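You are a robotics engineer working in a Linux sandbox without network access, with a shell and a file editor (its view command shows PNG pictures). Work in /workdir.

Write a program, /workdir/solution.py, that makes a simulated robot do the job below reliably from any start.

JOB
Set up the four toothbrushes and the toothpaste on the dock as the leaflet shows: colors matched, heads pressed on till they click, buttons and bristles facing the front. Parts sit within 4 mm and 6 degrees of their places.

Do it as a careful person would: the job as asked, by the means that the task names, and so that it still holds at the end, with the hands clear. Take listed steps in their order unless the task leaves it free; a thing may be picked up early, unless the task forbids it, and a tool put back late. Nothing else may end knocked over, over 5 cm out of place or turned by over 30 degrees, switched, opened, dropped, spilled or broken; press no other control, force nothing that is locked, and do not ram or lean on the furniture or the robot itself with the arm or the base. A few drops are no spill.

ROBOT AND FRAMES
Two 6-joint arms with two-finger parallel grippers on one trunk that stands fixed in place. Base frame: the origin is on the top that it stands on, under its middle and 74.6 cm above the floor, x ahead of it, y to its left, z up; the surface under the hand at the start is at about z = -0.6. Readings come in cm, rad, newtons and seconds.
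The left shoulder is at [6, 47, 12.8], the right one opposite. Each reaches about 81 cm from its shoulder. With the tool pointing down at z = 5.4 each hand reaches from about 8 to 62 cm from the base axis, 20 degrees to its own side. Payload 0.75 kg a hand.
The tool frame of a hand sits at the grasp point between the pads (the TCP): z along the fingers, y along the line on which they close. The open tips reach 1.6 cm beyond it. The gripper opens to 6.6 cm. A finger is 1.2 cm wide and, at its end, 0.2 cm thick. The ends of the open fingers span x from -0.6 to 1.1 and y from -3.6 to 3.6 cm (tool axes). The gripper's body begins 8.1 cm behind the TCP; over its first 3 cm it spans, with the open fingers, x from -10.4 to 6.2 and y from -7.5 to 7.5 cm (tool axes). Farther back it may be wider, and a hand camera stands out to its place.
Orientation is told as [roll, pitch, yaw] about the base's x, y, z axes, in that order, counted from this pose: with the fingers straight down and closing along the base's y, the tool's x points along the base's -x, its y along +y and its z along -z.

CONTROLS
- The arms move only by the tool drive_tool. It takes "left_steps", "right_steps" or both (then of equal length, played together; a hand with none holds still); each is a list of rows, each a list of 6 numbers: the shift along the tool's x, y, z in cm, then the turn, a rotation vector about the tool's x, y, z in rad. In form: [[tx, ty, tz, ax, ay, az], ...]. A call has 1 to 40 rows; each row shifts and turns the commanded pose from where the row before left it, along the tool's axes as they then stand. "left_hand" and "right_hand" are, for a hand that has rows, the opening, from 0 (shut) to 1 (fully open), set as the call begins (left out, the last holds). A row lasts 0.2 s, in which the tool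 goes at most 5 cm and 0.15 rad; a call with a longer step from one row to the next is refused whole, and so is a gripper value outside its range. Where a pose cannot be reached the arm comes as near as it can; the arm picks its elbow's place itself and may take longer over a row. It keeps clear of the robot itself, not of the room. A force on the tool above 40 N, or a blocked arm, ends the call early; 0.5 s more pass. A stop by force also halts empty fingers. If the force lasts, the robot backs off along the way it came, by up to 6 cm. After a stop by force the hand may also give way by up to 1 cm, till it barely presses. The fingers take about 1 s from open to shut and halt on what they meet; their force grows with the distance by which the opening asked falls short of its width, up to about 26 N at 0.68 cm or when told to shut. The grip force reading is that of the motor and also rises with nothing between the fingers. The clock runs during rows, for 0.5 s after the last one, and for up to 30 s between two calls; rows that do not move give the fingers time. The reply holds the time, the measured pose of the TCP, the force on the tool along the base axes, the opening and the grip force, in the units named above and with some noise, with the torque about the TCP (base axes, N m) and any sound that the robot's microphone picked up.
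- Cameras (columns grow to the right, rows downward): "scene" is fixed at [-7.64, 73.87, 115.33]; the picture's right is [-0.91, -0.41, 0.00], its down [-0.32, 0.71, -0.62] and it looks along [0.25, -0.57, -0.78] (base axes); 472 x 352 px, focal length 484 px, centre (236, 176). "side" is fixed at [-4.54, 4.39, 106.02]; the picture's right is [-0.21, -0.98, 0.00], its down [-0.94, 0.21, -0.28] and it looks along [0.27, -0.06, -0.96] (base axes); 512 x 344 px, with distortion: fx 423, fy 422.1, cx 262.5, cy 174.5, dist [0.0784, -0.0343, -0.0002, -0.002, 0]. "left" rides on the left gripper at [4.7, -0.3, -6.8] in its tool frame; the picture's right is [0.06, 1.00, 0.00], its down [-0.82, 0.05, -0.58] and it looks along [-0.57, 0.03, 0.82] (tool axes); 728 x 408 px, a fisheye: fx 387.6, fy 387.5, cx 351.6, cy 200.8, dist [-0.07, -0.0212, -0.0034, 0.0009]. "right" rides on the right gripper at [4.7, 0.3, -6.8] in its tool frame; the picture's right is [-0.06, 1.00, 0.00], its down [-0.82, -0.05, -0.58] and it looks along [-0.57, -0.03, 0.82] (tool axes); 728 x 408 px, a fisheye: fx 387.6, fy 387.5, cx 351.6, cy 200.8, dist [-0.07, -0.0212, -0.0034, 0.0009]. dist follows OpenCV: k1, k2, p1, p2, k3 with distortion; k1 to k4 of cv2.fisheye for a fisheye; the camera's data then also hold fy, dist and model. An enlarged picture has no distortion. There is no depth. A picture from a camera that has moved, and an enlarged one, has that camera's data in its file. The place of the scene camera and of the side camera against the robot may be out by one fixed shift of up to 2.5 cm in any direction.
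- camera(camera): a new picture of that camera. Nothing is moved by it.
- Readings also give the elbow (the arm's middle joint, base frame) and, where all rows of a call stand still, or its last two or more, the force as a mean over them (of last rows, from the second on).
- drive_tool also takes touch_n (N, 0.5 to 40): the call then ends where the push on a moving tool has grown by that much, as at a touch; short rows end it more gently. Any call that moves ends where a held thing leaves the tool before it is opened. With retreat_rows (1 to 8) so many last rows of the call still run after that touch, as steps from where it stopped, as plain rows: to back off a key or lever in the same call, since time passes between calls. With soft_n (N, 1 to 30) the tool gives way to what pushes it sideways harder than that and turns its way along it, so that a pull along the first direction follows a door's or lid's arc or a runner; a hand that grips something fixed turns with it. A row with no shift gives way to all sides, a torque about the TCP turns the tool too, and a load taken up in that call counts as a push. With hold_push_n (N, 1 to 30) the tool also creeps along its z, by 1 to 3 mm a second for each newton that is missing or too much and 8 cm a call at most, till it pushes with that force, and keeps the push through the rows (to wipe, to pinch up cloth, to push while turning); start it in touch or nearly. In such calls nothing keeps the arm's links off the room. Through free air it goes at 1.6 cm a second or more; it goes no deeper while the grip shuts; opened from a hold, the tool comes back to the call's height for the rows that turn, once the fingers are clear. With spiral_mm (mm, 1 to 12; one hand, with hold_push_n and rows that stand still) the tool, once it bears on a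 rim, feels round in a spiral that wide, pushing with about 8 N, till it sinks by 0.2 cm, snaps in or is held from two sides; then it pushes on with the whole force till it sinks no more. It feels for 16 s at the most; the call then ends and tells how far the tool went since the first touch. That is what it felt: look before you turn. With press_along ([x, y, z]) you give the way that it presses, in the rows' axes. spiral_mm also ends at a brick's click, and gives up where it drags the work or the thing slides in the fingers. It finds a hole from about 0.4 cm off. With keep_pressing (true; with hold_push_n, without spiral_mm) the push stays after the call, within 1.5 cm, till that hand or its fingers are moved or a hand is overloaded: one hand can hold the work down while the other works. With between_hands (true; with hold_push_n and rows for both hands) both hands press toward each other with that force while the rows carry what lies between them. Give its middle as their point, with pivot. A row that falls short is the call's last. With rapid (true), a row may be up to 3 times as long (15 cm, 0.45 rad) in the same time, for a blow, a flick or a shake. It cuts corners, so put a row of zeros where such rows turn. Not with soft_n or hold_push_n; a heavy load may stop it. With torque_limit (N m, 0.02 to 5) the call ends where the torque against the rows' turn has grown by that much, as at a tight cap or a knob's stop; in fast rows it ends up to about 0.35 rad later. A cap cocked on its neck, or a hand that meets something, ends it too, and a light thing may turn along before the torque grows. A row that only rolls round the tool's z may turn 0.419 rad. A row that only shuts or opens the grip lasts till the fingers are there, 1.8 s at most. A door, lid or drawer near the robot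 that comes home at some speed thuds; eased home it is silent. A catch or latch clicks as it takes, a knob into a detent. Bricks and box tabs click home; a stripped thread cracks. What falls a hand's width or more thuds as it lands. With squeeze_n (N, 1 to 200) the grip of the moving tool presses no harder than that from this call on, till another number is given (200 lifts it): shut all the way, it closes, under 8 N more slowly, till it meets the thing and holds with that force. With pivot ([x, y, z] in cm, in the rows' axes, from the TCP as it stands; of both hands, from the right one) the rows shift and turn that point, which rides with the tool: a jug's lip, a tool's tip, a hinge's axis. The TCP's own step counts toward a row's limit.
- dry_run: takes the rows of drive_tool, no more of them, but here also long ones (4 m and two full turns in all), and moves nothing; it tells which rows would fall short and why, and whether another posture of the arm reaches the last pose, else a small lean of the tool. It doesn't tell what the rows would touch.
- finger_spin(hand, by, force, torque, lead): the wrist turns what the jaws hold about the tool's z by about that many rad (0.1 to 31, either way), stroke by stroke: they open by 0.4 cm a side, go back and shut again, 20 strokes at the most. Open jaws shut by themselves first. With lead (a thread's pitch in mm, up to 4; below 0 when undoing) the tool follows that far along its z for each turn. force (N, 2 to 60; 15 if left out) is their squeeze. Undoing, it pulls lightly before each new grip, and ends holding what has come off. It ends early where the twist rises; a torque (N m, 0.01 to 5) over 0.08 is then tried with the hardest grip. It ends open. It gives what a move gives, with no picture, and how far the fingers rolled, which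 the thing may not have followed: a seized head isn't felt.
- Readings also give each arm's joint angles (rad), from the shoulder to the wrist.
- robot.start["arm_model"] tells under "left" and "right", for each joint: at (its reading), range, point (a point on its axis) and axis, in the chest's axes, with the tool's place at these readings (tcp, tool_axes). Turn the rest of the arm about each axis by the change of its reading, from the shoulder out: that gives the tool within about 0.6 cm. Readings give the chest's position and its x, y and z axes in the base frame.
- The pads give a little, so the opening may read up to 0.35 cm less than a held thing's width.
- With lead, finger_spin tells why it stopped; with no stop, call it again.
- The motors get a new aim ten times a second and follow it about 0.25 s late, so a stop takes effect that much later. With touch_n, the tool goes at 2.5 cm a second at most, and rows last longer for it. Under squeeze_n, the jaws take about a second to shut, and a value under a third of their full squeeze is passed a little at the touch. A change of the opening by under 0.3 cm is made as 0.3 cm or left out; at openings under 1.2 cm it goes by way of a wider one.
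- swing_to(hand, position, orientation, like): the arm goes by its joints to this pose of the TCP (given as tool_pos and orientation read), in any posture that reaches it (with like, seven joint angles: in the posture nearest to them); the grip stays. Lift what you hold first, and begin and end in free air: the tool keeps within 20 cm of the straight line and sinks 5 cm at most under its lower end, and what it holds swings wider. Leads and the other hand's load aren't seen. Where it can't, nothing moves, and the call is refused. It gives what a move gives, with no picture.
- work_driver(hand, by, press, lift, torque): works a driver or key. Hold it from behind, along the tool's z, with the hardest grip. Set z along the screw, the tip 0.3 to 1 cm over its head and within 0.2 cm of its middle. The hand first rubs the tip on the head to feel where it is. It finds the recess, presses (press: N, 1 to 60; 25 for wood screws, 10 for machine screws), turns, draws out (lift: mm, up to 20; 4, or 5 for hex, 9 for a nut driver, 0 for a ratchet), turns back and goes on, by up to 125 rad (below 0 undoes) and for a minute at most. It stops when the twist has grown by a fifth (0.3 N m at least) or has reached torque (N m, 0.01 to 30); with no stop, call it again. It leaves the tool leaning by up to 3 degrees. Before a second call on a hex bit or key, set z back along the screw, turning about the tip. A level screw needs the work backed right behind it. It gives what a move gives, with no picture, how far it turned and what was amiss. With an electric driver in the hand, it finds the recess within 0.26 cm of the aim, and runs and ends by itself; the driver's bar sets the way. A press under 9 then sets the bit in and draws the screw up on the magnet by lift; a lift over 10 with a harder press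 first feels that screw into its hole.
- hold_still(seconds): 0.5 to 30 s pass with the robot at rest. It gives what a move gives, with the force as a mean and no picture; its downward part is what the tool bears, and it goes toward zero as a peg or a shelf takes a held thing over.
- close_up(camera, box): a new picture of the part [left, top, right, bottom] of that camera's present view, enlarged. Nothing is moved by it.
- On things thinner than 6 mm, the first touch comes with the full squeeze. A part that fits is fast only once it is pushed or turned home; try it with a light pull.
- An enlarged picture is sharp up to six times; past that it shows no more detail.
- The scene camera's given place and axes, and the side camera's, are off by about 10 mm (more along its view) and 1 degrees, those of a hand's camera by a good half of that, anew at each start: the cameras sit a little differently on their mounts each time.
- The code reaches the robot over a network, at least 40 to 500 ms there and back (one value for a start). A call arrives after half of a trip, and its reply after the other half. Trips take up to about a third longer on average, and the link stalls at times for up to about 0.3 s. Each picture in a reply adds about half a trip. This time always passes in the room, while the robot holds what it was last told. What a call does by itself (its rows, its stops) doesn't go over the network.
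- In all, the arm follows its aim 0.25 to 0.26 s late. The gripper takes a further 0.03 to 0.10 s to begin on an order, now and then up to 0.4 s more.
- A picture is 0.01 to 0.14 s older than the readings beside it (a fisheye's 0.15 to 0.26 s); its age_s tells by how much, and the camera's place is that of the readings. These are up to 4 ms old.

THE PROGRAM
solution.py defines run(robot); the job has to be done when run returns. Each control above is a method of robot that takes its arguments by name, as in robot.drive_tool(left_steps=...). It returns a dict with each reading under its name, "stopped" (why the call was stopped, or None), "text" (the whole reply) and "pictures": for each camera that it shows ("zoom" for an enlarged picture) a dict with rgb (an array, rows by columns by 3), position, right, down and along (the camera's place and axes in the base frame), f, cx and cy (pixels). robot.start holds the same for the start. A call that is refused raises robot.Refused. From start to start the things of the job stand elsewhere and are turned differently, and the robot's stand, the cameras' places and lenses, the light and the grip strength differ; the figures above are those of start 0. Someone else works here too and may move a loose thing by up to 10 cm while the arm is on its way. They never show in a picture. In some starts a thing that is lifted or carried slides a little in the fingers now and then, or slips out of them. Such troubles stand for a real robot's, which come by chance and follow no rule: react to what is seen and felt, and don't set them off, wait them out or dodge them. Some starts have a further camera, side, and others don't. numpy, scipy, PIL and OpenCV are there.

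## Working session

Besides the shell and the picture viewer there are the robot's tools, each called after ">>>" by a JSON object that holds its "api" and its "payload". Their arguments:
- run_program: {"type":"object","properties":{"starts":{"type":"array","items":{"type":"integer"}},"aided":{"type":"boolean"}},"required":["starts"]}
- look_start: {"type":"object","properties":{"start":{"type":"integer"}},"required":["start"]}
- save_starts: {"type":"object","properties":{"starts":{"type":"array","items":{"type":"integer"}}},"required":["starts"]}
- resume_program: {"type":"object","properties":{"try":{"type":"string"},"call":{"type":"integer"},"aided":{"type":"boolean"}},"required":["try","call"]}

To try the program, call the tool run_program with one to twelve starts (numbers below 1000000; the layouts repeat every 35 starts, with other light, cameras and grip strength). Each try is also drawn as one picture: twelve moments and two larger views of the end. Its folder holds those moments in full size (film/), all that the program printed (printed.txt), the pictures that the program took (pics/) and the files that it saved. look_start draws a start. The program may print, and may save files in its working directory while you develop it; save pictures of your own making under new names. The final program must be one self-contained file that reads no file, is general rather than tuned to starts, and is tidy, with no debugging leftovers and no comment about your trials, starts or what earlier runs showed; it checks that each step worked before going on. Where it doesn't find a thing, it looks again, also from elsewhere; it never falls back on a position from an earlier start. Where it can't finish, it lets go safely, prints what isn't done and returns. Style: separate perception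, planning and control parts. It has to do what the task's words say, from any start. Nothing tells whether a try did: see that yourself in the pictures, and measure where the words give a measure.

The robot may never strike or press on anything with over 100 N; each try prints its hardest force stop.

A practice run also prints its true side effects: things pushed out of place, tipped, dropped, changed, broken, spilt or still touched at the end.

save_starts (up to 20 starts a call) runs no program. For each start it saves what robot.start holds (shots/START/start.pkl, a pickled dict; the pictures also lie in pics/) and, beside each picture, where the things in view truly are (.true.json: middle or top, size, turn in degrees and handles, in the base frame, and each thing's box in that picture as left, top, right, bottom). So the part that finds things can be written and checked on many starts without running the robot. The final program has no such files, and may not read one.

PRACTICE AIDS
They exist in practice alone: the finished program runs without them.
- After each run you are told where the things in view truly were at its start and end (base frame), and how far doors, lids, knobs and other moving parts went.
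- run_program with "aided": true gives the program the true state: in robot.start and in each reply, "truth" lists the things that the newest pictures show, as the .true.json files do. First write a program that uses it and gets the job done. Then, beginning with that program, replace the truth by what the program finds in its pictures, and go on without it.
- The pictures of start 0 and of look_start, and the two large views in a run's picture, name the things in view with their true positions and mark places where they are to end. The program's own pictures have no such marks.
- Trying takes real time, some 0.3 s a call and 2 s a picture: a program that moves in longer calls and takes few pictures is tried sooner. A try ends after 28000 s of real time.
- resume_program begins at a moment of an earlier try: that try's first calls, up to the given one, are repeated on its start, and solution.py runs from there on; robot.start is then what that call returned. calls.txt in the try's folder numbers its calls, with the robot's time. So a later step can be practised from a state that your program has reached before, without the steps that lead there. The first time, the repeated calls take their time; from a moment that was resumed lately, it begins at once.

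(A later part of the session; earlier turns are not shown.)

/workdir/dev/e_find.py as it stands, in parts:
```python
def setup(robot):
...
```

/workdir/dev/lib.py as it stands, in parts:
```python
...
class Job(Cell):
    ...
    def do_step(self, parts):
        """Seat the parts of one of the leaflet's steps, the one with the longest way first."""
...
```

```bash
cd /workdir && cat src/90_job.py dev/hooks.py dev/build.py dev/e_all.py dev/e_find.py dev/sv.py dev/ed.py dev/mock.py dev/tr.py
```

```text
# ======================================================================================
# The job
# ======================================================================================

class Job(Cell):
    """Takes, places, turns and presses the parts."""

    SQUARE = 2.5 * DEG

    def spaces_for(self, part):
        handling = HANDLING[part.shape]
        return {side: self.space(arm, hand_balls(handling.opening, handling.width), [part])
                for side, arm in self.arms.items()}

    def routes(self, part):
        """The direct route to a part's goal, then the one that may stop over on the table."""
        for count in (0, 4):
            yield Route(part.shape, self.spaces_for(part), np.array([part.goal] + free_spots(self.scene, count)))

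    def take(self, arm, part, tool):
        """Close the fingers on a part, after a last look from close by."""
        handling, planned, middle = HANDLING[part.shape], part.pose, part.middle
        if abs(arm.width - handling.opening) > 0.3:
            arm.grip(handling.opening)
        self.travel(arm, arm.true.angles(tool @ shift(BACK_OFF)))
        if not self.refit(arm.look(around(part.corners, 0.5)), part, 0.25) or norm(part.middle - middle) > 0.8:
            raise Setback(f'the {part.name} has moved')
        tool = part.pose @ inverse(planned) @ tool
        arm.settle(tool, pace=0.4, within=0.12)
        LOG('  at', to_twist(inverse(tool) @ arm.tool))
        arm.grip(0, squeeze_n=handling.squeeze)
        LOG('  shut', arm.width, arm.reply[arm.side + '_grasp_force'])
        if abs(arm.width - handling.width) > 0.6:
            arm.grip(handling.opening)
            arm.slide(arm.tool @ shift(BACK_OFF))
            raise Setback(f'the fingers missed the {part.name}')
        arm.load, arm.in_hand = part, centred(inverse(arm.tool) @ part.pose)
        part.held, part.pose = True, None

    def check_hold(self, arm):
        """See how the load sits in the fingers."""
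        part = arm.load
        view = arm.look(around(apply(arm.tool @ arm.in_hand, part.shape.corners), 0.5))
        fit = fit_in_hand(view, part.shape, arm.tool, arm.in_hand)
        LOG('  hold', fit.score, fit.shown, arm.width, to_twist(inverse(arm.tool @ shift(PINCH)) @ fit.pose @ inverse(arm.in_hand) @ shift(PINCH)), DEV.compare(part, fit.pose))
        SHOW('hold', view, (part.shape, fit.pose))
        if not fit.good(0.1):
            raise Setback(f'the {part.name} does not sit well in the fingers')
        arm.in_hand = inverse(arm.tool) @ fit.pose

    def release(self, arm, pose):
        """Let go of the load, which should come to rest in the given pose; back off and see whether it did."""
        part = arm.load
        arm.load, part.held, part.pose = None, False, pose
        arm.grip(HANDLING[part.shape].opening)
        arm.slide(arm.tool @ shift(BACK_OFF))
        view = arm.look(around(part.corners, 2))
        if part.support.shape is HANDLE and part.sits(2):
            self.refit(view, part.support, 0.15)
        if not self.refit(view, part, 0.2) and part.pose is not None:
            self.examine(part)

    def pick(self, part):
        self.examine(part)
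        if part.shape in FRONTS and not part.front_known:
            self.find_front(part)
        if self.scene.missing():
            raise Setback(f'something near the {part.name} has moved')
        plan = None
        for route in self.routes(part):
            with suppress(Setback):
                plan = route.pick(part.pose, self.scene.ground(part.middle[None])[0, 2])
                if plan[0] < 6.5:
                    break
        if plan is None:
            raise Setback(f'the {part.name} cannot be taken where it is')
        arm, tool = self.arms[plan[1]], plan[2]
        LOG('PICK', part.name, *plan[:2], len(route.poses), 'pitch', np.arcsin(-tool[2, 2]) / DEG, tool[:3, 3], arm.true.angles(tool))
        self.take(arm, part, tool)
        arm.slide(up(3.5) @ arm.tool, pace=0.3)
        self.check_hold(arm)
        return arm, route

    def put(self, arm, route):
        """Bring the load to its seat, or else to the best spot on the table."""
        part, handling = arm.load, HANDLING[arm.load.shape]
        at_goal, target = route.place(arm.side, arm.in_hand)
        rise, lift = (handling.rise, handling.lift) if at_goal else (0.5, -0.1)
        LOG('PUT', part.name, at_goal, yaw_of(inverse(part.goal) @ target) / DEG, arm.true.angles(target @ inverse(arm.in_hand)))

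        def tool_at(height):
            aside = -part.goal[:3, 1] * handling.aside * (height > 3)
            return shift(aside) @ target @ up(height) @ inverse(arm.in_hand)

        if at_goal:
            support, before = part.support, part.support.pose
            mouth = around(apply(part.goal, on_axis([1, 2.8])), 2 if support.shape is DOCK else 0.6)
            self.sight(support, mouth, [arm], arm.true.angles(tool_at(rise + 1.3)), cone=90 * DEG)
            if not self.refit(arm.look(around(mouth, 8 if support.shape is DOCK else 4)), support, 0.2):
                self.examine(support)
            target = support.pose @ inverse(before) @ target
        self.travel(arm, arm.true.angles(tool_at(rise + 1.3)))
        self.check_hold(arm)
        arm.settle(tool_at(rise + 0.35), arm.in_hand[:3, 3], 0.15)
        LOG('  over', to_twist(inverse(target) @ arm.tool @ arm.in_hand))
        for height in [rise - 1] * (rise > lift + 2) + [lift + 0.15]:
            arm.slide(tool_at(height), pace=0.15)
            self.check_hold(arm)
            off = inverse(target @ up(height)) @ arm.tool @ arm.in_hand
            LOG('  down', height, to_twist(off), arm.reply[arm.side + '_force'])
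            if norm(off[:2, 3]) > 0.5 or off[2, 3] > 0.45 or tilt_of(off) > 7 * DEG:
                arm.slide(up(rise + 1.3 - height - off[2, 3]) @ arm.tool, pace=0.3)
                raise Setback(f'the {part.name} did not go home')
        self.release(arm, target @ up(max(lift, 0)))

    def twist(self, part):
        """Turn a part on its seat toward the front; a head that gets there is pressed on."""
        angle = -yaw_of(part.offset) if part.front_known or abs(yaw_of(part.offset)) > 0.5 else 1.0
        side, tool, stroke = plan_twist(self.spaces_for(part), HANDLING[part.shape], part.pose, angle)
        arm = self.arms[side]
        LOG('TWIST', part.name, side, angle / DEG, stroke / DEG, 'pitch', np.arcsin(-tool[2, 2]) / DEG, arm.true.angles(tool))
        self.take(arm, part, tool)
        pose = arm.tool @ arm.in_hand
        arc = pose @ turn(2, np.linspace(0, stroke, 2 + int(abs(stroke) / 0.15))[1:]) @ inverse(arm.in_hand)
        arm.slide(*arc, pace=0.6)
        LOG('  turned', to_twist(inverse(pose @ turn(2, stroke)) @ arm.tool @ arm.in_hand))
        if part.shape is HEAD and abs(angle) < 15 * DEG and stroke == angle:
            part.clicked = self.press(arm, arc[-1])
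            pose[2, 3] = part.goal[2, 3] if part.clicked else (arm.tool @ arm.in_hand)[2, 3]
        self.release(arm, pose @ turn(2, yaw_of(inverse(pose) @ arm.tool @ arm.in_hand)))

    def press(self, arm, tool):
        """Press the held head down harder and harder; tell whether it clicked."""
        clicked = False
        for force in (6, 12, 16, 20, 23, 26, 29, 32):
            arm.bear_down(up(arm.tool[2, 3] - tool[2, 3]) @ tool, force)
            clicked = 'snap' in str(arm.reply.get('heard'))
            LOG('  press', force, to_twist(shift(-tool[:3, 3]) @ arm.tool @ inverse(tool) @ shift(tool[:3, 3])), arm.reply[arm.side + '_force'], arm.width, arm.reply.get('heard'))
            if clicked or arm.tool[2, 3] < tool[2, 3] - 2:
                break
        arm.bear_down(arm.tool, 0)
        return clicked

    def advance(self, part):
        """Do the next thing that a part needs."""
        holder = next((arm for arm in self.arms.values() if arm.load), None)
        if holder and holder.width < 0.3:
            holder.load.lose(holder.tool[:3, 3])
            holder.load = None
        elif self.scene.missing():
            self.search()
        elif holder:
            self.put(holder, list(self.routes(holder.load))[-1])
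        elif not part.sits(HANDLING[part.shape].lift):
            self.put(*self.pick(part))
        elif part.shape not in FRONTS or part.clicked:
            part.done = True
        else:
            self.find_front(part)
            if part.pose is None:
                return
            if part.shape is HANDLE and part.front_known and abs(yaw_of(part.offset)) < self.SQUARE:
                part.done = True
            else:
                self.twist(part)

    def do_step(self, parts):
        """Seat the parts of one of the leaflet's steps, the one with the longest way first."""
        queue = [part for part in parts if not part.done]
        middle = np.mean([part.middle for part in parts if part.pose is not None], 0)
        queue.sort(key=lambda part: -norm(part.goal[:3, 3] - middle))
        for _ in range(25 * len(queue)):
            try:
                self.advance(queue[0])
            except Setback as setback:
                print(f'Trying anew: {setback}')
                LOG('SETBACK', setback)
                queue.append(queue.pop(0))
            if queue[0].done:
                LOG('DONE', queue[0].name, to_twist(queue[0].offset), DEV.save(self, queue[0].name))
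                queue.pop(0)
            if not queue:
                return
        if queue:
            raise Setback('too many tries')
"""development hooks: logging and saving of views"""
import sys,pickle,time,traceback,numpy as np,cv2
np.set_printoptions(precision=3,suppress=True,linewidth=200)
class Dev:
    def __init__(s,robot,G):
        s.f=open('log.txt','a');s.G=G;s.n=0;s.odd=None;s.t=0;s.truth=robot.start.get('truth');s.calls=0;s.robot=robot;s.start=robot.start;s.Refused=robot.Refused
        G['LOG']=s.log;G['SHOW']=s.show;G['DEV']=s
    def __getattr__(s,name):
        def call(**k):
            s.calls+=1;r=getattr(s.robot,name)(**k);s.t=r.get('time_s',s.t);s.truth=r.get('truth',s.truth);s.last=r
            odd=[l for l in r['text'].split('\n') if l.strip() and not l.startswith(('time_s','left_','right_','chest ','right joints','left joints'))]
            if odd and odd!=getattr(s,'odd',None) and name!='close_up' or 'ound' in r['text'] and name=='close_up' and 'round' not in r['text']: s.log('ODD',name,odd)
            return r
        return call
    def log(s,*a):
        print('%4d %6.1f %5.0f'%(s.calls,s.t,time.process_time()),*[round(float(x),3) if isinstance(x,(float,np.floating)) else x for x in a],file=s.f,flush=True)
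    def show(s,tag,view,*pairs):
        same=getattr(s,'shown',None) is view if 'shown' in vars(s) else False
        im=s.im=s.im if same else view.rgb[...,::-1].copy();s.shown=view
        for (shape,pose),col in zip(pairs,[(0,255,0),(0,0,255),(255,255,0),(0,255,255)]*9):
            if pose is None: continue
            e,_=s.G['visible_edges'](view,shape,pose,())
            for u in view.project(s.G['apply'](pose,e[:,:3])): cv2.circle(im,tuple(int(a) for a in np.round(u*8)),10,col,-1,cv2.LINE_AA,3)
        cv2.drawContours(im,cv2.findContours(view.free,cv2.RETR_LIST,cv2.CHAIN_APPROX_SIMPLE)[0],-1,(255,0,255),1)
        cv2.imwrite('v%04d_%s.jpg'%(s.calls,tag.replace(' ','_')),im)
        pickle.dump((s.pack(view),[(a.name,b) for a,b in pairs],s.truth),open('v%04d.pkl'%s.calls,'wb'))
    def pack(s,v): return dict(rgb=cv2.imencode('.png',v.rgb)[1],free=cv2.imencode('.png',v.free)[1],f=v.f,centre=v.centre,pose=v.pose,q=getattr(v,'q',None),side=getattr(v,'side',None))
    def save(s,obj,tag=''):
        """checkpoint: pickle with shapes, robot and classes by name"""
        G=s.G;names={id(v):k for k,v in G.items() if isinstance(v,G['Shape']) or (isinstance(v,type) and v.__module__==G['Shape'].__module__)}
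        class P(pickle.Pickler):
            def persistent_id(p,o):
                if o is s: return 'DEV'
                if id(o) in names: return names[id(o)]
                if isinstance(o,np.ndarray) and o.dtype==np.uint8 and o.size>1e5: return ('im',cv2.imencode('.jpg' if o.ndim==3 else '.png',o,[cv2.IMWRITE_JPEG_QUALITY,98] if o.ndim==3 else [])[1].tobytes())
        with open('cp%04d.pkl'%s.calls,'wb') as f: P(f).dump((s.calls,obj))
        s.log('CHECKPOINT',tag)
    def load(s):
        import os
        if s.start.get('time_s',1)==0: return None
        s.calls,obj=restore(open('/workdir/dev/resume.txt').read().strip(),s.G);return obj
def restore(path,G):
    class U(pickle.Unpickler):
        def persistent_load(u,k): return G.get(k) if isinstance(k,str) else cv2.imdecode(np.frombuffer(k[1],np.uint8),-1)
    return U(open(path,'rb')).load()
def compare(s,thing,pose):
    """truth minus estimate, for aided runs"""
    G=s.G
    if not s.truth or vars(s).get('W') is None: return ''
    key={'head':'brush head','cover':'head cover'}.get(thing.shape.name,thing.shape.name)
    m=(pose@G['up'](thing.shape.height/2))[:3,3];T=[(G['apply'](s.W,np.array([t['centre']]))[0]-m,t) for t in s.truth if key in t['name']]
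    T=[a for a in T if G['norm'](a[0])<2]
    if not T: return ''
    d,t=T[0];return '| T %s tilt %s'%(d.round(2),t['tilt'])+(' dyaw %.1f'%np.degrees(G['wrap'](np.radians(t['yaw'])+G['yaw_of'](s.W)-G['yaw_of'](pose))) if t['tilt']<10 and key in('brush head','handle','dock') else '')
Dev.compare=compare
import glob,sys,re
src='\n\n'.join(open(f).read() for f in sorted(glob.glob('/workdir/src/*.py')))
open('/workdir/dev/lib.py','w').write(src+'\nLOG=lambda *a:None\nSHOW=lambda *a:None\n')
if 'final' in sys.argv: open('/workdir/solution.py','w').write(re.sub(r'(?m)^ *(LOG|SHOW)\(.*\n','',src))
elif len(sys.argv)>1:
    open('/workdir/solution.py','w').write(src.replace('def run(robot)','def run_job(robot)')+'\n\n'+open('/workdir/dev/'+sys.argv[1]+'.py').read()+'''
def run(robot):
    import sys,traceback;sys.path.insert(0,'/workdir/dev');import hooks
    dev=hooks.Dev(robot,globals())
    try: experiment(dev)
    except Exception: LOG(traceback.format_exc());print(traceback.format_exc()[-300:])
''')
def setup(robot):
    c=DEV.load()
    if c: DEV.W=c.W;return c
    c=Job(robot);c.wake();views=c.calibrate();c.W=None
    if robot.start.get('truth'):
        d=[t for t in robot.start['truth'] if 'dock' in t['name']][0];c.W=c.scene.dock.pose@inverse(upright(*d['centre'][:2],d['yaw']*DEG,d['centre'][2]-2.1))
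    DEV.W=c.W
    try: c.search(views)
    finally:
        for p in c.scene.parts: LOG('FOUND',p.name,*([p.middle.round(1),round(tilt_of(p.pose)/DEG),DEV.compare(p,p.pose)] if p.pose is not None else []))
    DEV.save(c,'setup');return c
def experiment(robot):
    c=setup(robot)
    for step in c.scene.steps: c.do_step(step)
    for a in c.arms.values(): c.park(a)
def setup(robot):
    c=DEV.load()
    if c: DEV.W=c.W;return c
    c=Job(robot);c.wake();views=c.calibrate();c.W=None
    if robot.start.get('truth'):
        d=[t for t in robot.start['truth'] if 'dock' in t['name']][0];c.W=c.scene.dock.pose@inverse(upright(*d['centre'][:2],d['yaw']*DEG,d['centre'][2]-2.1))
    DEV.W=c.W
    try: c.search(views)
    finally:
        for p in c.scene.parts: LOG('FOUND',p.name,*([p.middle.round(1),round(tilt_of(p.pose)/DEG),DEV.compare(p,p.pose)] if p.pose is not None else []))
    DEV.save(c,'setup');return c
def experiment(robot): setup(robot)
import sys; sys.path.insert(0,'/workdir/dev')
import lib,pickle,time,glob
from lib import *
from mont import mont
np.set_printoptions(precision=2,suppress=True,linewidth=180)
def unpack(d):
    v=View.__new__(View);v.rgb=cv2.imdecode(d['rgb'],-1);v.free=cv2.imdecode(d['free'],-1);v.f=d['f'];v.centre=d['centre'];v.size=np.array(v.rgb.shape[1::-1]);v.place(d['pose']);v.q=d.get('q');v.side=d.get('side');return v
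def load(run):
    D=pickle.load(open(run+'/survey.pkl','rb'));V=[unpack(d) for d in D['views']]
    sc=Scene({'left':[6,47],'right':[6,-47]});sc.dock.pose=D['dock'];T=D['truth']
    if T:
        t=T[0];W=D['dock']@inverse(upright(*t['centre'][:2],t['yaw']*DEG,t['centre'][2]-2.1))
        for t in T: t['c']=apply(W,np.array([t['centre']]))[0]
    return V,sc,T
def draw(v,shape,pose,im=None,col=(0,255,0),screens=()):
    im=v.rgb[...,::-1].copy() if im is None else im
    s,_=visible_edges(v,shape,pose,screens)
    for u in v.project(apply(pose,s[:,:3])): cv2.circle(im,tuple(int(a) for a in np.round(u*8)),6,col,-1,cv2.LINE_AA,3)
    return im
def stack(ims):
    w=max(i.shape[1] for i in ims);return np.vstack([np.pad(i,((0,3),(0,w-i.shape[1]),(0,0))) for i in ims])
import tr
def loadfull(no):
    run='/workdir/runs/019_start%d'%no;V,sc,T=load(run);tr.fill(vars(lib),sc,T);sc.leaflet.pose,sc.tray.pose=pickle.load(open(run+'/fix.pkl','rb'))
    for s in SIDES:
        c=[]
        for v in V[:20]:
            if v.side==s: p=apply(sc.dock.pose,DOCK.probes[:,:2].reshape(-1,3));u=v.project(p[v.shows(p)]).astype(int);c+=list(v.rgb[u[:,1],u[:,0]])
        for v in V:
            if v.side==s: v.white=np.median(c,0)
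    return V,sc,T
def sub(f,a,b):
    import glob
    f=glob.glob('/workdir/src/%s*'%f)[0] if '/' not in f else f
    s=open(f).read();assert s.count(a)==1,(f,s.count(a),a);open(f,'w').write(s.replace(a,b))
def cut(f,a,b,new):
    import glob
    f=glob.glob('/workdir/src/%s*'%f)[0] if '/' not in f else f
    s=open(f).read();i=s.index(a);j=s.index(b,i+1) if b else len(s);open(f,'w').write(s[:i]+new+s[j:])
import sys; sys.path.insert(0,'/workdir/dev')
import lib,pickle,time
from lib import *
np.set_printoptions(precision=2,suppress=True,linewidth=180)
class R:
    def __init__(s,no): s.start=pickle.load(open(f'/workdir/shots/{no}/start.pkl','rb'))
if __name__=='__main__':
    c=Cell(R(0))
    for arm in c.arms.values():
      for d in ((36,42),(26,38)):
        t=time.time();q=vantages(arm.true,np.array([31,4,0])+RANDOM.normal(0,1,(900,3)),d,(40,88));r=c.space(arm).room(q);print(in_range(q).sum(),(r>2).sum(),time.time()-t)
        q=q[r>2]
        for i in range(4): t=time.time();p=c.space(arm).path(q[i],q[i+1]);print('  ',len(p),time.time()-t,q[i])
"""scene from truth (development only)"""
import numpy as np
def fill(G,scene,truth,W=None):
    upright,DEG,up,inverse,apply,turn,shift=[G[k] for k in 'upright DEG up inverse apply turn shift'.split()]
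    d=[t for t in truth if 'dock' in t['name']][0];D=upright(*d['centre'][:2],d['yaw']*DEG,d['centre'][2]-2.1)
    if W is None: W=scene.dock.pose@inverse(D) if scene.dock.pose is not None else up(-D[2,3])
    scene.dock.pose=W@D
    for name,step in (('toothbrush handle',0),('marker ring',1),('head cover',3),('toothpaste dispenser',4),('brush head',2)):
        for th,t in zip(scene.steps[step],[t for t in truth if t['name']==name]):
            th.pose=W@shift(t['centre'])@turn(2,t['yaw']*DEG)@turn(0,t['tilt']*DEG)@up(-th.shape.height/2)
    R=np.array([r.pose[:3,3] for r in scene.steps[1] if r.pose is not None])
    if len(R)==4: scene.tray.pose=upright(*R.mean(0)[:2],np.arctan2(*(R[3]-R[0])[1::-1]))
    return W
```

```bash
cd /workdir && echo /workdir/runs/020_start5/cp0117.pkl > dev/resume.txt && tail -3 runs/020_start5/calls.txt && cat > dev/e_step.py <<'EOF'
exec(open('/workdir/dev/e_find.py').read())
def experiment(robot):
    c=setup(robot)
    n=int(open('/workdir/dev/steps.txt').read())
    for step in c.scene.steps[:n]: c.do_step(step)
EOF
echo 1 > dev/steps.txt && python3 dev/build.py e_step && grep -v colour runs/020_start28/log.txt | grep -n "cover" | head -70
```

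```text
115 214.5 s drive_tool
116 214.7 s close_up
117 215.2 s close_up
33:  55  107.5    15   guess cover False 0.789 0.742 0.862 clear [ 39.732 -23.728   0.031]
34:  56  107.5    15   guess cover False 0.735 0.726 1.0 clear [ 39.854 -14.23    0.182]
35:  57  107.5    15   guess cover False 0.725 0.299 0.886 None [ 32.344 -26.772   0.826]
36:  58  107.5    15   guess cover False 0.729 0.697 1.0 clear [27.558 13.06  -0.235]
37:  59  107.5    15   guess cover False 0.466 0.281 0.95 None [ 26.41  -29.58    0.905]
38:  60  107.5    15   guess cover False 0.63 0.517 0.779 None [ 26.629 -25.354   0.757]
39:  61  107.5    16   guess cover True 0.406 0.421 0.915 None [ 32.74  -28.223   1.924]
43:  67  121.5    18   guess cover False 0.521 0.486 1.0 None [11.802 -9.523  0.001]
61:  91  148.0    26   guess cover False 0.749 0.687 0.428 None [ 14.65  -56.983  -0.   ]
62:  92  148.0    26   guess cover False 0.666 0.427 0.75 None [ 14.908 -46.857  -0.146]
63:  93  148.0    26   guess cover False 0.693 0.379 0.406 None [  7.482 -56.065   0.023]
67: 100  164.4    29   guess cover True 0.4 0.143 0.917 None [54.842 34.293  1.149]
68: 103  171.6    30   guess cover False 0.675 0.514 0.837 None [ 9.037 56.274 -0.184]
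69: 104  171.6    30   guess cover False 0.725 0.571 0.862 clear [ 9.986 56.543  0.018]
120: 243  494.2    64 FOUND clear cover [ 39.7 -23.7   4.2] 0 | T [-0.24 -0.03 -0.03] tilt 0
121: 243  494.2    64 FOUND clear cover [ 39.9 -14.2   4.4] 0 | T [-0.18  0.06 -0.18] tilt 0
122: 243  494.2    64 FOUND clear cover [27.6 13.   4. ] 0 | T [-0.04 -0.43  0.24] tilt 0
123: 243  494.2    64 FOUND clear cover [10.  56.6  4.2] 0 
```

>>> {"api": "resume_program", "payload": {"try": "020_start5", "call": 117, "aided": true}}

```text
start 5: the program ran to its end; ended at 478 s after 142 calls; force stops 0; side effects: none; picture: runs/021_start5/film.png
truly, at the start (base frame, cm): charging dock middle [29.6, 5.6, 1.8], turned 13.0 degrees; toothbrush handle middle [24.4, 33.6, 7.2], turned -76.0 degrees; marker ring middle [28.6, -33.5, 1.5], turned -99.0 degrees; head cover middle [39.6, -43.7, 1.0], turned -122.0 degrees; toothbrush handle middle [23.0, 21.2, 7.2], turned -66.0 degrees; marker ring middle [30.3, -22.7, 1.5], turned -99.0 degrees; head cover middle [15.9, -29.8, 3.9], turned -129.0 degrees; toothbrush handle middle [50.6, 27.8, 7.2], turned -129.0 degrees; marker ring middle [27.7, -38.9, 1.5], turned -99.0 degrees; head cover middle [36.7, -13.0, 3.9], turned -125.0 degrees; toothbrush handle middle [47.0, 19.0, 7.2], turned -120.0 degrees; marker ring middle [29.5, -28.1, 1.5], turned -99.0 degrees; head cover middle [47.5, -31.9, 3.9], turned -95.0 degrees; toothpaste dispenser middle [30.3, 22.8, 6.8], turned -7.0 degrees; brush head middle [24.1, -23.0, 1.3], turned 152.0 degrees; brush head middle [22.4, -42.5, 0.9], turned -110.0 degrees
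truly, at the end (base frame, cm): charging dock middle [29.6, 5.6, 1.8], turned 13.0 degrees; toothbrush handle middle [17.4, 3.0, 8.6], turned 11.0 degrees; marker ring middle [28.6, -33.5, 1.5], turned -99.0 degrees; head cover middle [39.6, -43.7, 1.0], turned -122.0 degrees; toothbrush handle middle [23.2, 4.2, 8.6], turned 14.0 degrees; marker ring middle [30.3, -22.7, 1.5], turned -99.0 degrees; head cover middle [15.9, -29.8, 3.9], turned -129.0 degrees; toothbrush handle middle [29.1, 5.5, 8.6], turned 12.0 degrees; marker ring middle [27.7, -38.9, 1.5], turned -99.0 degrees; head cover middle [36.7, -13.0, 3.9], turned -125.0 degrees; toothbrush handle middle [34.9, 6.8, 8.6], turned 13.0 degrees; marker ring middle [29.5, -28.1, 1.5], turned -99.0 degrees; head cover middle [47.5, -31.9, 3.9], turned -95.0 degrees; toothpaste dispenser middle [30.3, 22.8, 6.8], turned -7.0 degrees; brush head middle [24.1, -23.0, 1.3], turned 152.0 degrees; brush head middle [22.4, -42.5, 0.9], turned -110.0 degrees
```

```bash
cd /workdir && grep -v "refit" runs/021_start5/log.txt | cut -c1-190; grep "refit" runs/021_start5/log.txt | cut -c1-170 | head -30
```

```text
 120  218.1     1   front 0 24 0.046 0.0
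 122  221.7     2   front 1 4 0.443 -0.838
 122  221.7     2   from -64.929 49.932
 124  224.8     2   front 2 0 1.603 1.603
 124  224.8     2   from -26.171 41.775
 124  224.8     2   fine 3.05 | T [ 0.    0.11 -0.05] tilt 0 dyaw 0.2
 124  224.8     2 PICK blue handle 0.395 left 1 pitch 52.01 [24.683 33.237  6.99 ] [-0.18  -0.007  2.327 -0.533  1.282  2.529]
 128  234.4     2   at [ 0.013  0.013 -0.11  -0.006 -0.009  0.008]
 129  235.7     2   shut 2.79 29.2
 131  237.7     2   hold 0.834 0.429 2.79 [ 0.008 -0.029 -0.056  0.002 -0.003 -0.001] | T [ 0.25  0.06 -0.09] tilt 0 dyaw 0.5
 131  237.7     2 PUT blue handle True 0.0 [-1.497  0.167  2.044  0.853  0.535 -1.269]
 135  249.1     3   hold 0.886 0.437 2.79 [ 0.007  0.001 -0.053  0.002 -0.001 -0.001] | T [-0.07  0.07 -0.16] tilt 1 dyaw 0.4
 136  251.0     3   over [ 0.036  0.038  3.16  -0.002  0.001  0.003]
 138  252.7     3   hold 0.875 0.437 2.79 [ 0.006  0.001  0.017 -0.    -0.005  0.   ] | T [-0.09  0.07 -0.12] tilt 0 dyaw 0.7
 138  252.7     3   down 1.78 [ 0.005 -0.032  0.032 -0.006 -0.003  0.002] [-0.3, -0.8, 4.0]
 140  255.1     3   hold 0.831 0.429 2.79 [ 0.004  0.001  0.019  0.002 -0.012 -0.002] | T [-0.02  0.13 -0.18] tilt 0 dyaw 0.6
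 140  255.1     3   down 0.15 [ 0.082 -0.006  0.024 -0.007 -0.007  0.005] [-0.2, -1.9, 2.8]
 146  268.2     4   front 0 0 1.248 1.248
 146  268.2     4   from 0.707 45.193
 146  268.2     4   fine 2.602 | T [-0.06 -0.05 -0.09] tilt 0 dyaw -1.7
 146  268.2     4 TWIST blue handle left -2.602 -2.602 pitch 52.042 [-1.054  0.307  1.823 -0.777  0.961  1.788]
 152  283.5     4   at [ 0.042 -0.041  0.004 -0.     0.004  0.   ]
 153  284.9     4   shut 2.77 28.9
 154  286.2     4   turned [-0.047  0.009  0.005 -0.004  0.002  0.001]
 160  299.6     4   front 0 0 1.32 1.32
 160  299.6     4   from -14.701 37.862
 160  299.6     4   fine -0.888 | T [-0.03 -0.01 -0.05] tilt 0 dyaw -1.3
 160  299.6     4 CHECKPOINT blue handle
 160  299.6     4 DONE blue handle [ 0.097  0.16  -0.052 -0.002 -0.004 -0.014] None
 166  308.6     5   front 0 10 0.182 0.0
 168  313.4     5   front 1 28 0.225 -1.288
 171  324.1     6   front 2 28 0.955 -1.145
 171  324.1     6   from 58.481 29.924
 173  326.6     6   front 3 0 2.207 2.207
 173  326.6     6   from 30.234 38.739
 173  326.6     6   fine -6.391 | T [0.06 0.03 0.04] tilt 0 dyaw -0.4
 173  326.6     6 PICK pink handle 0.428 right 1 pitch 52.053 [22.831 20.625  6.9  ] [ 1.351  0.932  0.752 -0.135  0.793  0.312]
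 177  332.8     6   at [-0.001  0.002 -0.098 -0.001 -0.004  0.005]
 178  334.1     6   shut 2.77 28.7
 180  336.1     6   hold 0.905 0.427 2.77 [-0.043 -0.016 -0.074  0.     0.003 -0.   ] | T [ 0.08 -0.05  0.03] tilt 0 dyaw -0.3
 180  336.1     6 PUT pink handle True -0.0 [ 0.989  0.615  1.291  0.8    1.217 -1.757]
 184  344.6     7   hold 0.815 0.427 2.77 [-0.001 -0.001  0.011  0.001 -0.001 -0.001] | T [-0.02  0.   -0.09] tilt 0 dyaw -0.6
 187  349.2     7   over [ 0.055  0.002  2.983 -0.002  0.001 -0.003]
 189  350.9     7   hold 0.837 0.427 2.77 [ 0.003  0.002 -0.004  0.     0.002 -0.   ] | T [ 0.02 -0.01 -0.12] tilt 0 dyaw -0.4
 189  350.9     7   down 1.78 [-0.016  0.044  0.193  0.004 -0.005  0.003] [-1.4, -3.2, 2.0]
 191  353.3     7   hold 0.855 0.427 2.77 [ 0.002 -0.001 -0.008  0.     0.001 -0.   ] | T [ 0.02  0.03 -0.14] tilt 0 dyaw -0.3
 191  353.3     7   down 0.15 [-0.005  0.08   0.139  0.    -0.005  0.002] [1.9, 0.9, 2.5]
 196  359.5     7   front 0 0 1.201 1.201
 196  359.5     7   from 34.4 22.459
 196  359.5     7   fine 1.825 | T [-0.    0.02 -0.13] tilt 0 dyaw -1.0
 196  359.5     7 CHECKPOINT pink handle
 196  359.5     7 DONE pink handle [-0.044  0.111 -0.124  0.004  0.004  0.032] None
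 201  368.3     8   front 0 23 0.963 0.168
 201  368.3     8   from 29.486 52.962
 201  368.3     8   fine -0.02 | T [ 0.01 -0.06 -0.07] tilt 0 dyaw 0.3
 201  368.3     8 PICK green handle 0.686 left 1 pitch 78.022 [50.726 27.264 11.515] [-0.494  0.467  1.311  0.224  1.348 -1.541]
 205  376.4     8   at [ 0.024 -0.016 -0.071 -0.004 -0.001 -0.005]
 206  377.7     8   shut 2.68 28.5
 208  379.7     8   hold 0.879 0.834 2.68 [ 0.017 -0.029 -0.036 -0.007 -0.001  0.002] | T [ 0.07 -0.17 -0.08] tilt 1 dyaw 0.2
 208  379.7     8 PUT green handle True 0.0 [-0.987  0.457  1.283 -0.196  1.441  1.836]
 212  392.0     9   hold 0.884 0.806 2.62 [ 0.145  0.006  0.59   0.009  0.036 -0.002] | T [ 0.    0.01 -0.11] tilt 3 dyaw -0.8
 215  396.8     9   over [ 0.106  0.004  3.181 -0.002 -0.002 -0.   ]
 217  398.5     9   hold 0.877 0.785 2.62 [-0.001  0.001  0.012  0.001 -0.004 -0.   ] | T [-0.02  0.   -0.04] tilt 0 dyaw -1.3
 217  398.5     9   down 1.78 [-0.013  0.033 -0.063  0.001  0.002  0.004] [3.4, -3.0, 2.7]
 219  400.6     9   hold 0.845 0.785 2.62 [-0.009  0.001  0.014 -0.     0.     0.   ] | T [ 0.04 -0.07 -0.1 ] tilt 0 dyaw -1.2
 219  400.6     9   down 0.15 [-0.049 -0.007  0.221 -0.002 -0.003  0.002] [0.3, 0.0, 2.6]
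 224  409.2     9   front 0 0 1.118 1.118
 224  409.2     9   from -16.403 53.535
 224  409.2     9   fine 0.335 | T [-0.03 -0.13 -0.06] tilt 0 dyaw -1.4
 224  409.2     9 CHECKPOINT green handle
 224  409.2     9 DONE green handle [ 0.015  0.065  0.031  0.    -0.     0.006] None
 228  413.7    10   front 0 10 0.084 -0.27
 230  417.5    10   front 1 12 0.194 -0.941
 232  421.0    10   front 2 2 1.042 0.306
 232  421.0    10   from -53.611 41.933
 234  423.8    11   front 3 0 3.086 3.086
 234  423.8    11   from -36.232 25.186
 234  423.8    11   fine -1.047 | T [ 0.02 -0.1  -0.15] tilt 0 dyaw 0.3
 234  423.8    11 PICK orange handle 0.479 left 1 pitch 51.679 [46.862 18.235  7.084] [-0.831  0.764  1.075  0.598  1.623 -2.049]
 239  437.8    11   at [-0.059  0.005 -0.065  0.004 -0.001 -0.001]
 240  439.2    11   shut 2.77 29.0
 242  441.1    11   hold 0.91 0.398 2.77 [ 0.015 -0.028 -0.136 -0.006 -0.001  0.004] | T [ 0.05 -0.16 -0.16] tilt 0 dyaw -0.6
 242  441.1    11 PUT orange handle True 0.0 [-0.728  0.735  1.081 -0.574  1.632  2.12 ]
 247  455.0    11   hold 0.798 0.402 2.77 [ 0.021  0.005  0.06   0.    -0.016  0.   ] | T [ 0.07 -0.   -0.11] tilt 0 dyaw 0.2
 249  458.4    11   over [ 0.079 -0.031  3.133  0.002 -0.002  0.001]
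 251  460.2    12   hold 0.72 0.42 2.77 [-0.059 -0.02   0.102 -0.006  0.037  0.003] | T [ 0.16  0.   -0.09] tilt 1 dyaw 0.1
 251  460.2    12   down 1.78 [-0.033  0.028 -0.003  0.004 -0.044 -0.002] [3.7, -2.8, 2.3]
 253  462.5    12   hold 0.767 0.41 2.77 [ 0.055  0.021 -0.086  0.008 -0.033 -0.005] | T [ 0.03 -0.04 -0.12] tilt 1 dyaw -0.1
 253  462.5    12   down 0.15 [-0.118 -0.028  0.354  0.005  0.025  0.001] [-6.8, 6.0, 1.7]
 259  477.3    12   front 0 0 1.285 1.285
 259  477.3    12   from -24.039 34.878
 259  477.3    12   fine 0.757 | T [-0.06 -0.12 -0.06] tilt 0 dyaw -0.8
 259  477.3    12 CHECKPOINT orange handle
 259  477.3    12 DONE orange handle [-0.02   0.03   0.048 -0.002  0.     0.013] None
 119  218.1     1   refit blue handle 0.869 1.0 [0.015 0.146 0.054] tilt 0.2 | T [ 0.14  0.06 -0.05] tilt 0 dyaw -76.8
 120  218.1     1   refit blue handle 0.834 1.0 [ 0.023 -0.046  0.009] tilt 0.1 | T [ 0.12  0.09 -0.06] tilt 0 dyaw -76.8
 122  221.7     2   refit blue handle 0.827 1.0 [ 0.068 -0.066  0.01 ] tilt 0.0 | T [ 0.06  0.15 -0.07] tilt 0 dyaw 43.2
 124  224.8     2   refit blue handle 0.839 1.0 [ 0.053  0.036 -0.014] tilt 0.0 | T [ 0.    0.11 -0.05] tilt 0 dyaw 3.2
 127  231.9     2   refit blue handle 0.886 1.0 [-0.176  0.034  0.037] tilt 0.4 | T [ 0.22  0.11 -0.09] tilt 0 dyaw 0.2
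 133  245.5     3   refit white dock 0.754 0.25 [-0.038  0.067  0.069] tilt 0.1 | T [ 0.03 -0.07 -0.07] tilt 0 dyaw -0.1
 143  258.7     3   refit blue handle 0.845 0.878 [ 0.086 -0.046  0.041] tilt 0.1 | T [-0.08  0.21 -0.15] tilt 0 dyaw 0.9
 146  268.2     4   refit blue handle 0.868 0.861 [ 0.     0.255 -0.055] tilt 0.2 | T [-0.06 -0.05 -0.09] tilt 0 dyaw 0.9
 149  278.3     4   refit blue handle 0.919 0.879 [-0.102 -0.223  0.06 ] tilt 0.1 | T [ 0.02  0.17 -0.15] tilt 0 dyaw -1.7
 157  289.4     4   refit blue handle 0.933 0.863 [-0.079  0.039 -0.031] tilt 0.1 | T [ 0.1   0.17 -0.12] tilt 0 dyaw -2.2
 160  299.6     4   refit blue handle 0.865 0.864 [ 0.137  0.17  -0.067] tilt 0.2 | T [-0.03 -0.01 -0.05] tilt 0 dyaw -2.2
 164  308.6     5   refit teal toothpaste 0.867 1.0 [-0.003  0.012  0.015] tilt 0.1 | T [ 0.05  0.05 -0.12] tilt 0
 165  308.6     5   refit pink handle 0.868 1.0 [ 0.025 -0.063  0.03 ] tilt 0.0 | T [ 0.08  0.13 -0.08] tilt 0 dyaw -66.8
 166  308.6     5   refit pink handle 0.864 1.0 [-0.003  0.005  0.006] tilt 0.0 | T [ 0.08  0.13 -0.09] tilt 0 dyaw -66.8
 168  313.4     5   refit pink handle 0.878 0.613 [-0.153  0.011 -0.053] tilt 0.5 | T [ 0.27  0.17 -0.03] tilt 0 dyaw -166.8
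 171  324.1     6   refit pink handle 0.827 1.0 [ 0.151  0.119 -0.067] tilt 0.1 | T [ 0.09 -0.02  0.03] tilt 0 dyaw -86.8
 173  326.6     6   refit pink handle 0.856 0.896 [ 0.049 -0.06  -0.002] tilt 0.3 | T [0.06 0.03 0.04] tilt 0 dyaw -6.8
 176  330.1     6   refit pink handle 0.856 1.0 [ 0.025 -0.001 -0.042] tilt 0.5 | T [ 0.02 -0.    0.08] tilt 0 dyaw -0.4
 182  341.4     7   refit white dock 0.792 0.517 [ 0.002 -0.094  0.162] tilt 0.1 | T [ 0.04  0.02 -0.23] tilt 0 dyaw -0.2
 194  356.9     7   refit pink handle 0.794 0.786 [-0.043  0.107 -0.108] tilt 0.2 | T [-0.01 -0.   -0.14] tilt 0 dyaw 0.8
 196  359.5     7   refit pink handle 0.861 0.784 [-0.023 -0.008 -0.016] tilt 0.3 | T [-0.    0.02 -0.13] tilt 0 dyaw 0.8
 199  368.3     8   refit orange handle 0.967 0.457 [ 0.024 -0.019  0.081] tilt 0.3 | T [-0.06 -0.02 -0.09] tilt 0 dyaw -120.8
 200  368.3     8   refit green handle 0.86 1.0 [-0.097  0.024  0.131] tilt 0.0 | T [-0.01 -0.06 -0.05] tilt 0 dyaw -129.8
 201  368.3     8   refit green handle 0.869 1.0 [-0.008  0.004  0.021] tilt 0.1 | T [ 0.01 -0.06 -0.07] tilt 0 dyaw -129.8
 204  373.9     8   refit green handle 0.852 1.0 [-0.037  0.1    0.022] tilt 0.1 | T [ 0.05 -0.15 -0.09] tilt 0 dyaw 0.3
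 210  388.6     9   refit white dock 0.823 0.388 [ 0.059  0.108 -0.223] tilt 0.0 | T [-0.02 -0.08 -0.01] tilt 0 dyaw -0.1
 222  404.3     9   refit green handle 0.881 0.874 [-0.046 -0.05   0.017] tilt 0.1 | T [ 0.02 -0.03 -0.04] tilt 0 dyaw -1.1
 224  409.2     9   refit green handle 0.831 0.88 [0.047 0.117 0.014] tilt 0.0 | T [-0.03 -0.13 -0.06] tilt 0 dyaw -1.1
 227  413.7    10   refit orange handle 0.881 1.0 [-0.056  0.132 -0.039] tilt 0.1 | T [ 0.04 -0.2  -0.06] tilt 0 dyaw -120.8
 228  413.7    10   refit orange handle 0.851 1.0 [-0.007 -0.008  0.018] tilt 0.1 | T [ 0.04 -0.2  -0.07] tilt 0 dyaw -120.8
```

```bash
cd /workdir && tail -2 runs/021_start5/calls.txt && echo /workdir/runs/021_start5/cp0259.pkl > dev/resume.txt && echo 5 > dev/steps.txt
```

```text
258 477.3 s drive_tool
259 477.5 s close_up
```

>>> {"api": "resume_program", "payload": {"try": "021_start5", "call": 259, "aided": true}}

```text
start 5: the program ran to its end; ended at 1164 s after 282 calls; force stops 0; side effects: tb orange ring is still touched; picture: runs/022_start5/film.png
truly, at the start (base frame, cm): charging dock middle [29.6, 5.6, 1.8], turned 13.0 degrees; toothbrush handle middle [24.4, 33.6, 7.2], turned -76.0 degrees; marker ring middle [28.6, -33.5, 1.5], turned -99.0 degrees; head cover middle [39.6, -43.7, 1.0], turned -122.0 degrees; toothbrush handle middle [23.0, 21.2, 7.2], turned -66.0 degrees; marker ring middle [30.3, -22.7, 1.5], turned -99.0 degrees; head cover middle [15.9, -29.8, 3.9], turned -129.0 degrees; toothbrush handle middle [50.6, 27.8, 7.2], turned -129.0 degrees; marker ring middle [27.7, -38.9, 1.5], turned -99.0 degrees; head cover middle [36.7, -13.0, 3.9], turned -125.0 degrees; toothbrush handle middle [47.0, 19.0, 7.2],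 turned -120.0 degrees; marker ring middle [29.5, -28.1, 1.5], turned -99.0 degrees; head cover middle [47.5, -31.9, 3.9], turned -95.0 degrees; toothpaste dispenser middle [30.3, 22.8, 6.8], turned -7.0 degrees; brush head middle [24.1, -23.0, 1.3], turned 152.0 degrees; brush head middle [22.4, -42.5, 0.9], turned -110.0 degrees
truly, at the end (base frame, cm): charging dock middle [29.6, 5.6, 1.8], turned 13.0 degrees; toothbrush handle middle [17.4, 3.0, 8.6], turned 8.0 degrees; marker ring middle [28.6, -33.5, 1.5], turned -99.0 degrees; head cover middle [39.6, -43.7, 1.0], turned -122.0 degrees; toothbrush handle middle [23.2, 4.2, 8.6], turned 14.0 degrees; marker ring middle [30.3, -22.7, 1.5], turned -99.0 degrees; head cover middle [15.9, -29.8, 3.9], turned -129.0 degrees; toothbrush handle middle [29.1, 5.5, 8.6], turned 13.0 degrees; marker ring middle [27.7, -38.9, 1.5], turned -99.0 degrees; head cover middle [36.7, -13.0, 3.9], turned -125.0 degrees; toothbrush handle middle [32.6, 20.9, 1.2], turned 132.0 degrees; marker ring middle [10.9, -41.3, 27.7], turned -166.0 degrees; head cover middle [47.5, -31.9, 3.9], turned -95.0 degrees; toothpaste dispenser middle [29.9, 23.3, 6.8], turned -11.0 degrees; brush head middle [24.1, -23.0, 1.3], turned 152.0 degrees; brush head middle [22.4, -42.5, 0.9], turned -110.0 degrees
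Trying anew: the orange handle is not where it was
Trying anew: not found: orange handle
Trying anew: no clear path
t=r
                 ~~~~~~~~~~~~~~~~~~~~~^^^^^
           ~~~~~~~~~~~~^^
Refused: row 1 steps farther than a row can; nothing moved
```

```bash
cd /workdir; grep -v "colour" runs/022_start5/log.txt | cut -c1-190 | head -40; grep -v "colour\|guess" runs/022_start5/log.txt | cut -c1-150 | tail -42
```

```text
 262  481.3     1   refit blue ring 0.797 1.0 [ 0.17  -0.312  0.019] tilt 2.8 | T [-0.23  0.17 -0.03] tilt 0
 262  481.3     1   refit pink ring 0.765 1.0 [ 0.203 -0.193  0.002] tilt 1.7 | T [-0.26 -0.05 -0.06] tilt 0
 262  481.3     1   refit green ring 0.756 1.0 [ 0.266 -0.178  0.027] tilt 1.6 | T [-0.26  0.17 -0.21] tilt 0
 262  481.3     1   refit blue head 0.816 1.0 [ 0.332 -0.034 -0.168] tilt 93.3 | T [-0.18  0.01 -0.2 ] tilt 94
 262  481.3     1   refit orange head 0.832 1.0 [ 0.143 -0.283  0.015] tilt 0.4 
 262  481.3     1   refit wood tray 0.878 0.79 [-0.08  -0.     0.151] tilt 0.1 
 263  481.3     1   refit orange ring 0.704 1.0 [ 0.23  -0.204  0.131] tilt 0.1 | T [-0.2   0.05 -0.22] tilt 0
 263  481.3     2 PICK orange ring 1.84 right 1 pitch 45.149 [ 29.125 -28.855   3.481] [ 0.144  0.159  2.354  1.022  1.027 -2.461]
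 266  487.7     2   refit orange ring 0.682 1.0 [0.043 0.036 0.006] tilt 0.1 | T [-0.25  0.01 -0.23] tilt 0
 268  491.6     2   at [ 0.025 -0.068 -0.029  0.001  0.001 -0.001]
 269  492.9     2   shut 2.49 29.4
 271  494.9     2   hold 0.705 0.79 2.49 [-0.001 -0.028 -0.002 -0.004  0.     0.004] | T [-0.32  0.07 -0.2 ] tilt 0
 271  494.9     2 PUT orange ring True -100.0 [ 1.235  0.539  1.232 -0.637  0.904  1.118]
 273  500.7     2   refit orange handle 0.024 0.473 [-0.059 -0.051 -0.043] tilt 0.2 
 275  503.8     2   refit orange handle 0.185 0.643 [-0.044 -0.256 -0.033] tilt 0.4 
 279  513.5     2   refit orange handle 0.218 0.879 [-0.353  0.129 -0.037] tilt 0.7 
 282  523.0     3   refit orange handle 0.167 0.714 [-0.049 -0.286  0.008] tilt 0.7 
 282  523.0     3 SETBACK the orange handle is not where it was
 304  572.1    10 ODD drive_tool ["left hand out of reach, approached as far as the arm can: row 11 (row 11: the arm would meet the robot's body; short by 0.3 cm and 0.017 rad)"]
 392  803.3    33 SETBACK not found: orange handle
 487 1043.5    64 SETBACK no clear path
 538 1160.3    78 ODD drive_tool ["left hand out of reach, approached as far as the arm can: row 2 (row 2: the arm can't take that pose from this posture; short by 2.3 cm and 0.07 rad)"]
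 541 1163.1    78 Traceback (most recent call last):
  File "solution.py", line 1806, in run
    try: experiment(dev)
         ~~~~~~~~~~^^^^^
  File "solution.py", line 1801, in experiment
    for step in c.scene.steps[:n]: c.do_step(step)
                                   ~~~~~~~~~^^^^^^
  File "solution.py", line 1783, in do_step
    self.advance(queue[0])
    ~~~~~~~~~~~~^^^^^^^^^^
  File "solution.py", line 1760, in advance
    self.search()
    ~~~~~~~~~~~^^
  File "solution.py", line 1487, in search
    arm = self.overlook(points, worth)
  File "solution.py", line 1506, in overlook
    self.travel(arm, q)
    ~~~~~~~~~~~^^^^^^^^
 487 1043.5    64 SETBACK no clear path
 538 1160.3    78 ODD drive_tool ["left hand out of reach, approached as far as the arm can: row 2 (row 2: the arm can't take that pose from this post
 541 1163.1    78 Traceback (most recent call last):
  File "solution.py", line 1806, in run
    try: experiment(dev)
         ~~~~~~~~~~^^^^^
  File "solution.py", line 1801, in experiment
    for step in c.scene.steps[:n]: c.do_step(step)
                                   ~~~~~~~~~^^^^^^
  File "solution.py", line 1783, in do_step
    self.advance(queue[0])
    ~~~~~~~~~~~~^^^^^^^^^^
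  File "solution.py", line 1760, in advance
    self.search()
    ~~~~~~~~~~~^^
  File "solution.py", line 1487, in search
    arm = self.overlook(points, worth)
  File "solution.py", line 1506, in overlook
    self.travel(arm, q)
    ~~~~~~~~~~~^^^^^^^^
  File "solution.py", line 1404, in travel
    self.park(other)
    ~~~~~~~~~^^^^^^^
  File "solution.py", line 1409, in park
    arm.follow(self.space(arm).path(arm.q, self.REST))
    ~~~~~~~~~~^^^^^^^^^^^^^^^^^^^^^^^^^^^^^^^^^^^^^^^^
  File "solution.py", line 1285, in follow
    self.send(self.shorten(q + self.lead(q, np.array(ways)) + self.trim))
    ~~~~~~~~~^^^^^^^^^^^^^^^^^^^^^^^^^^^^^^^^^^^^^^^^^^^^^^^^^^^^^^^^^^^^
  File "solution.py", line 1261, in send
    self.note(self.robot.drive_tool(**{f'{self.side}_steps': rows.tolist()}, **options))
              ~~~~~~~~~~~~~~~~~~~~~^^^^^^^^^^^^^^^^^^^^^^^^^^^^^^^^^^^^^^^^^^^^^^^^^^^^
  File "/workdir/dev/hooks.py", line 10, in call
    s.calls+=1;r=getattr(s.robot,name)(**k);s.t=r.get('time_s',s.t);s.truth=r.get('truth',s.truth);s.last=r
                 ~~~~~~~~~~~~~~~~~~~~~^^^^^
           ~~~~~~~~~~~~^^
Refused: row 1 steps farther than a row can; nothing moved
```

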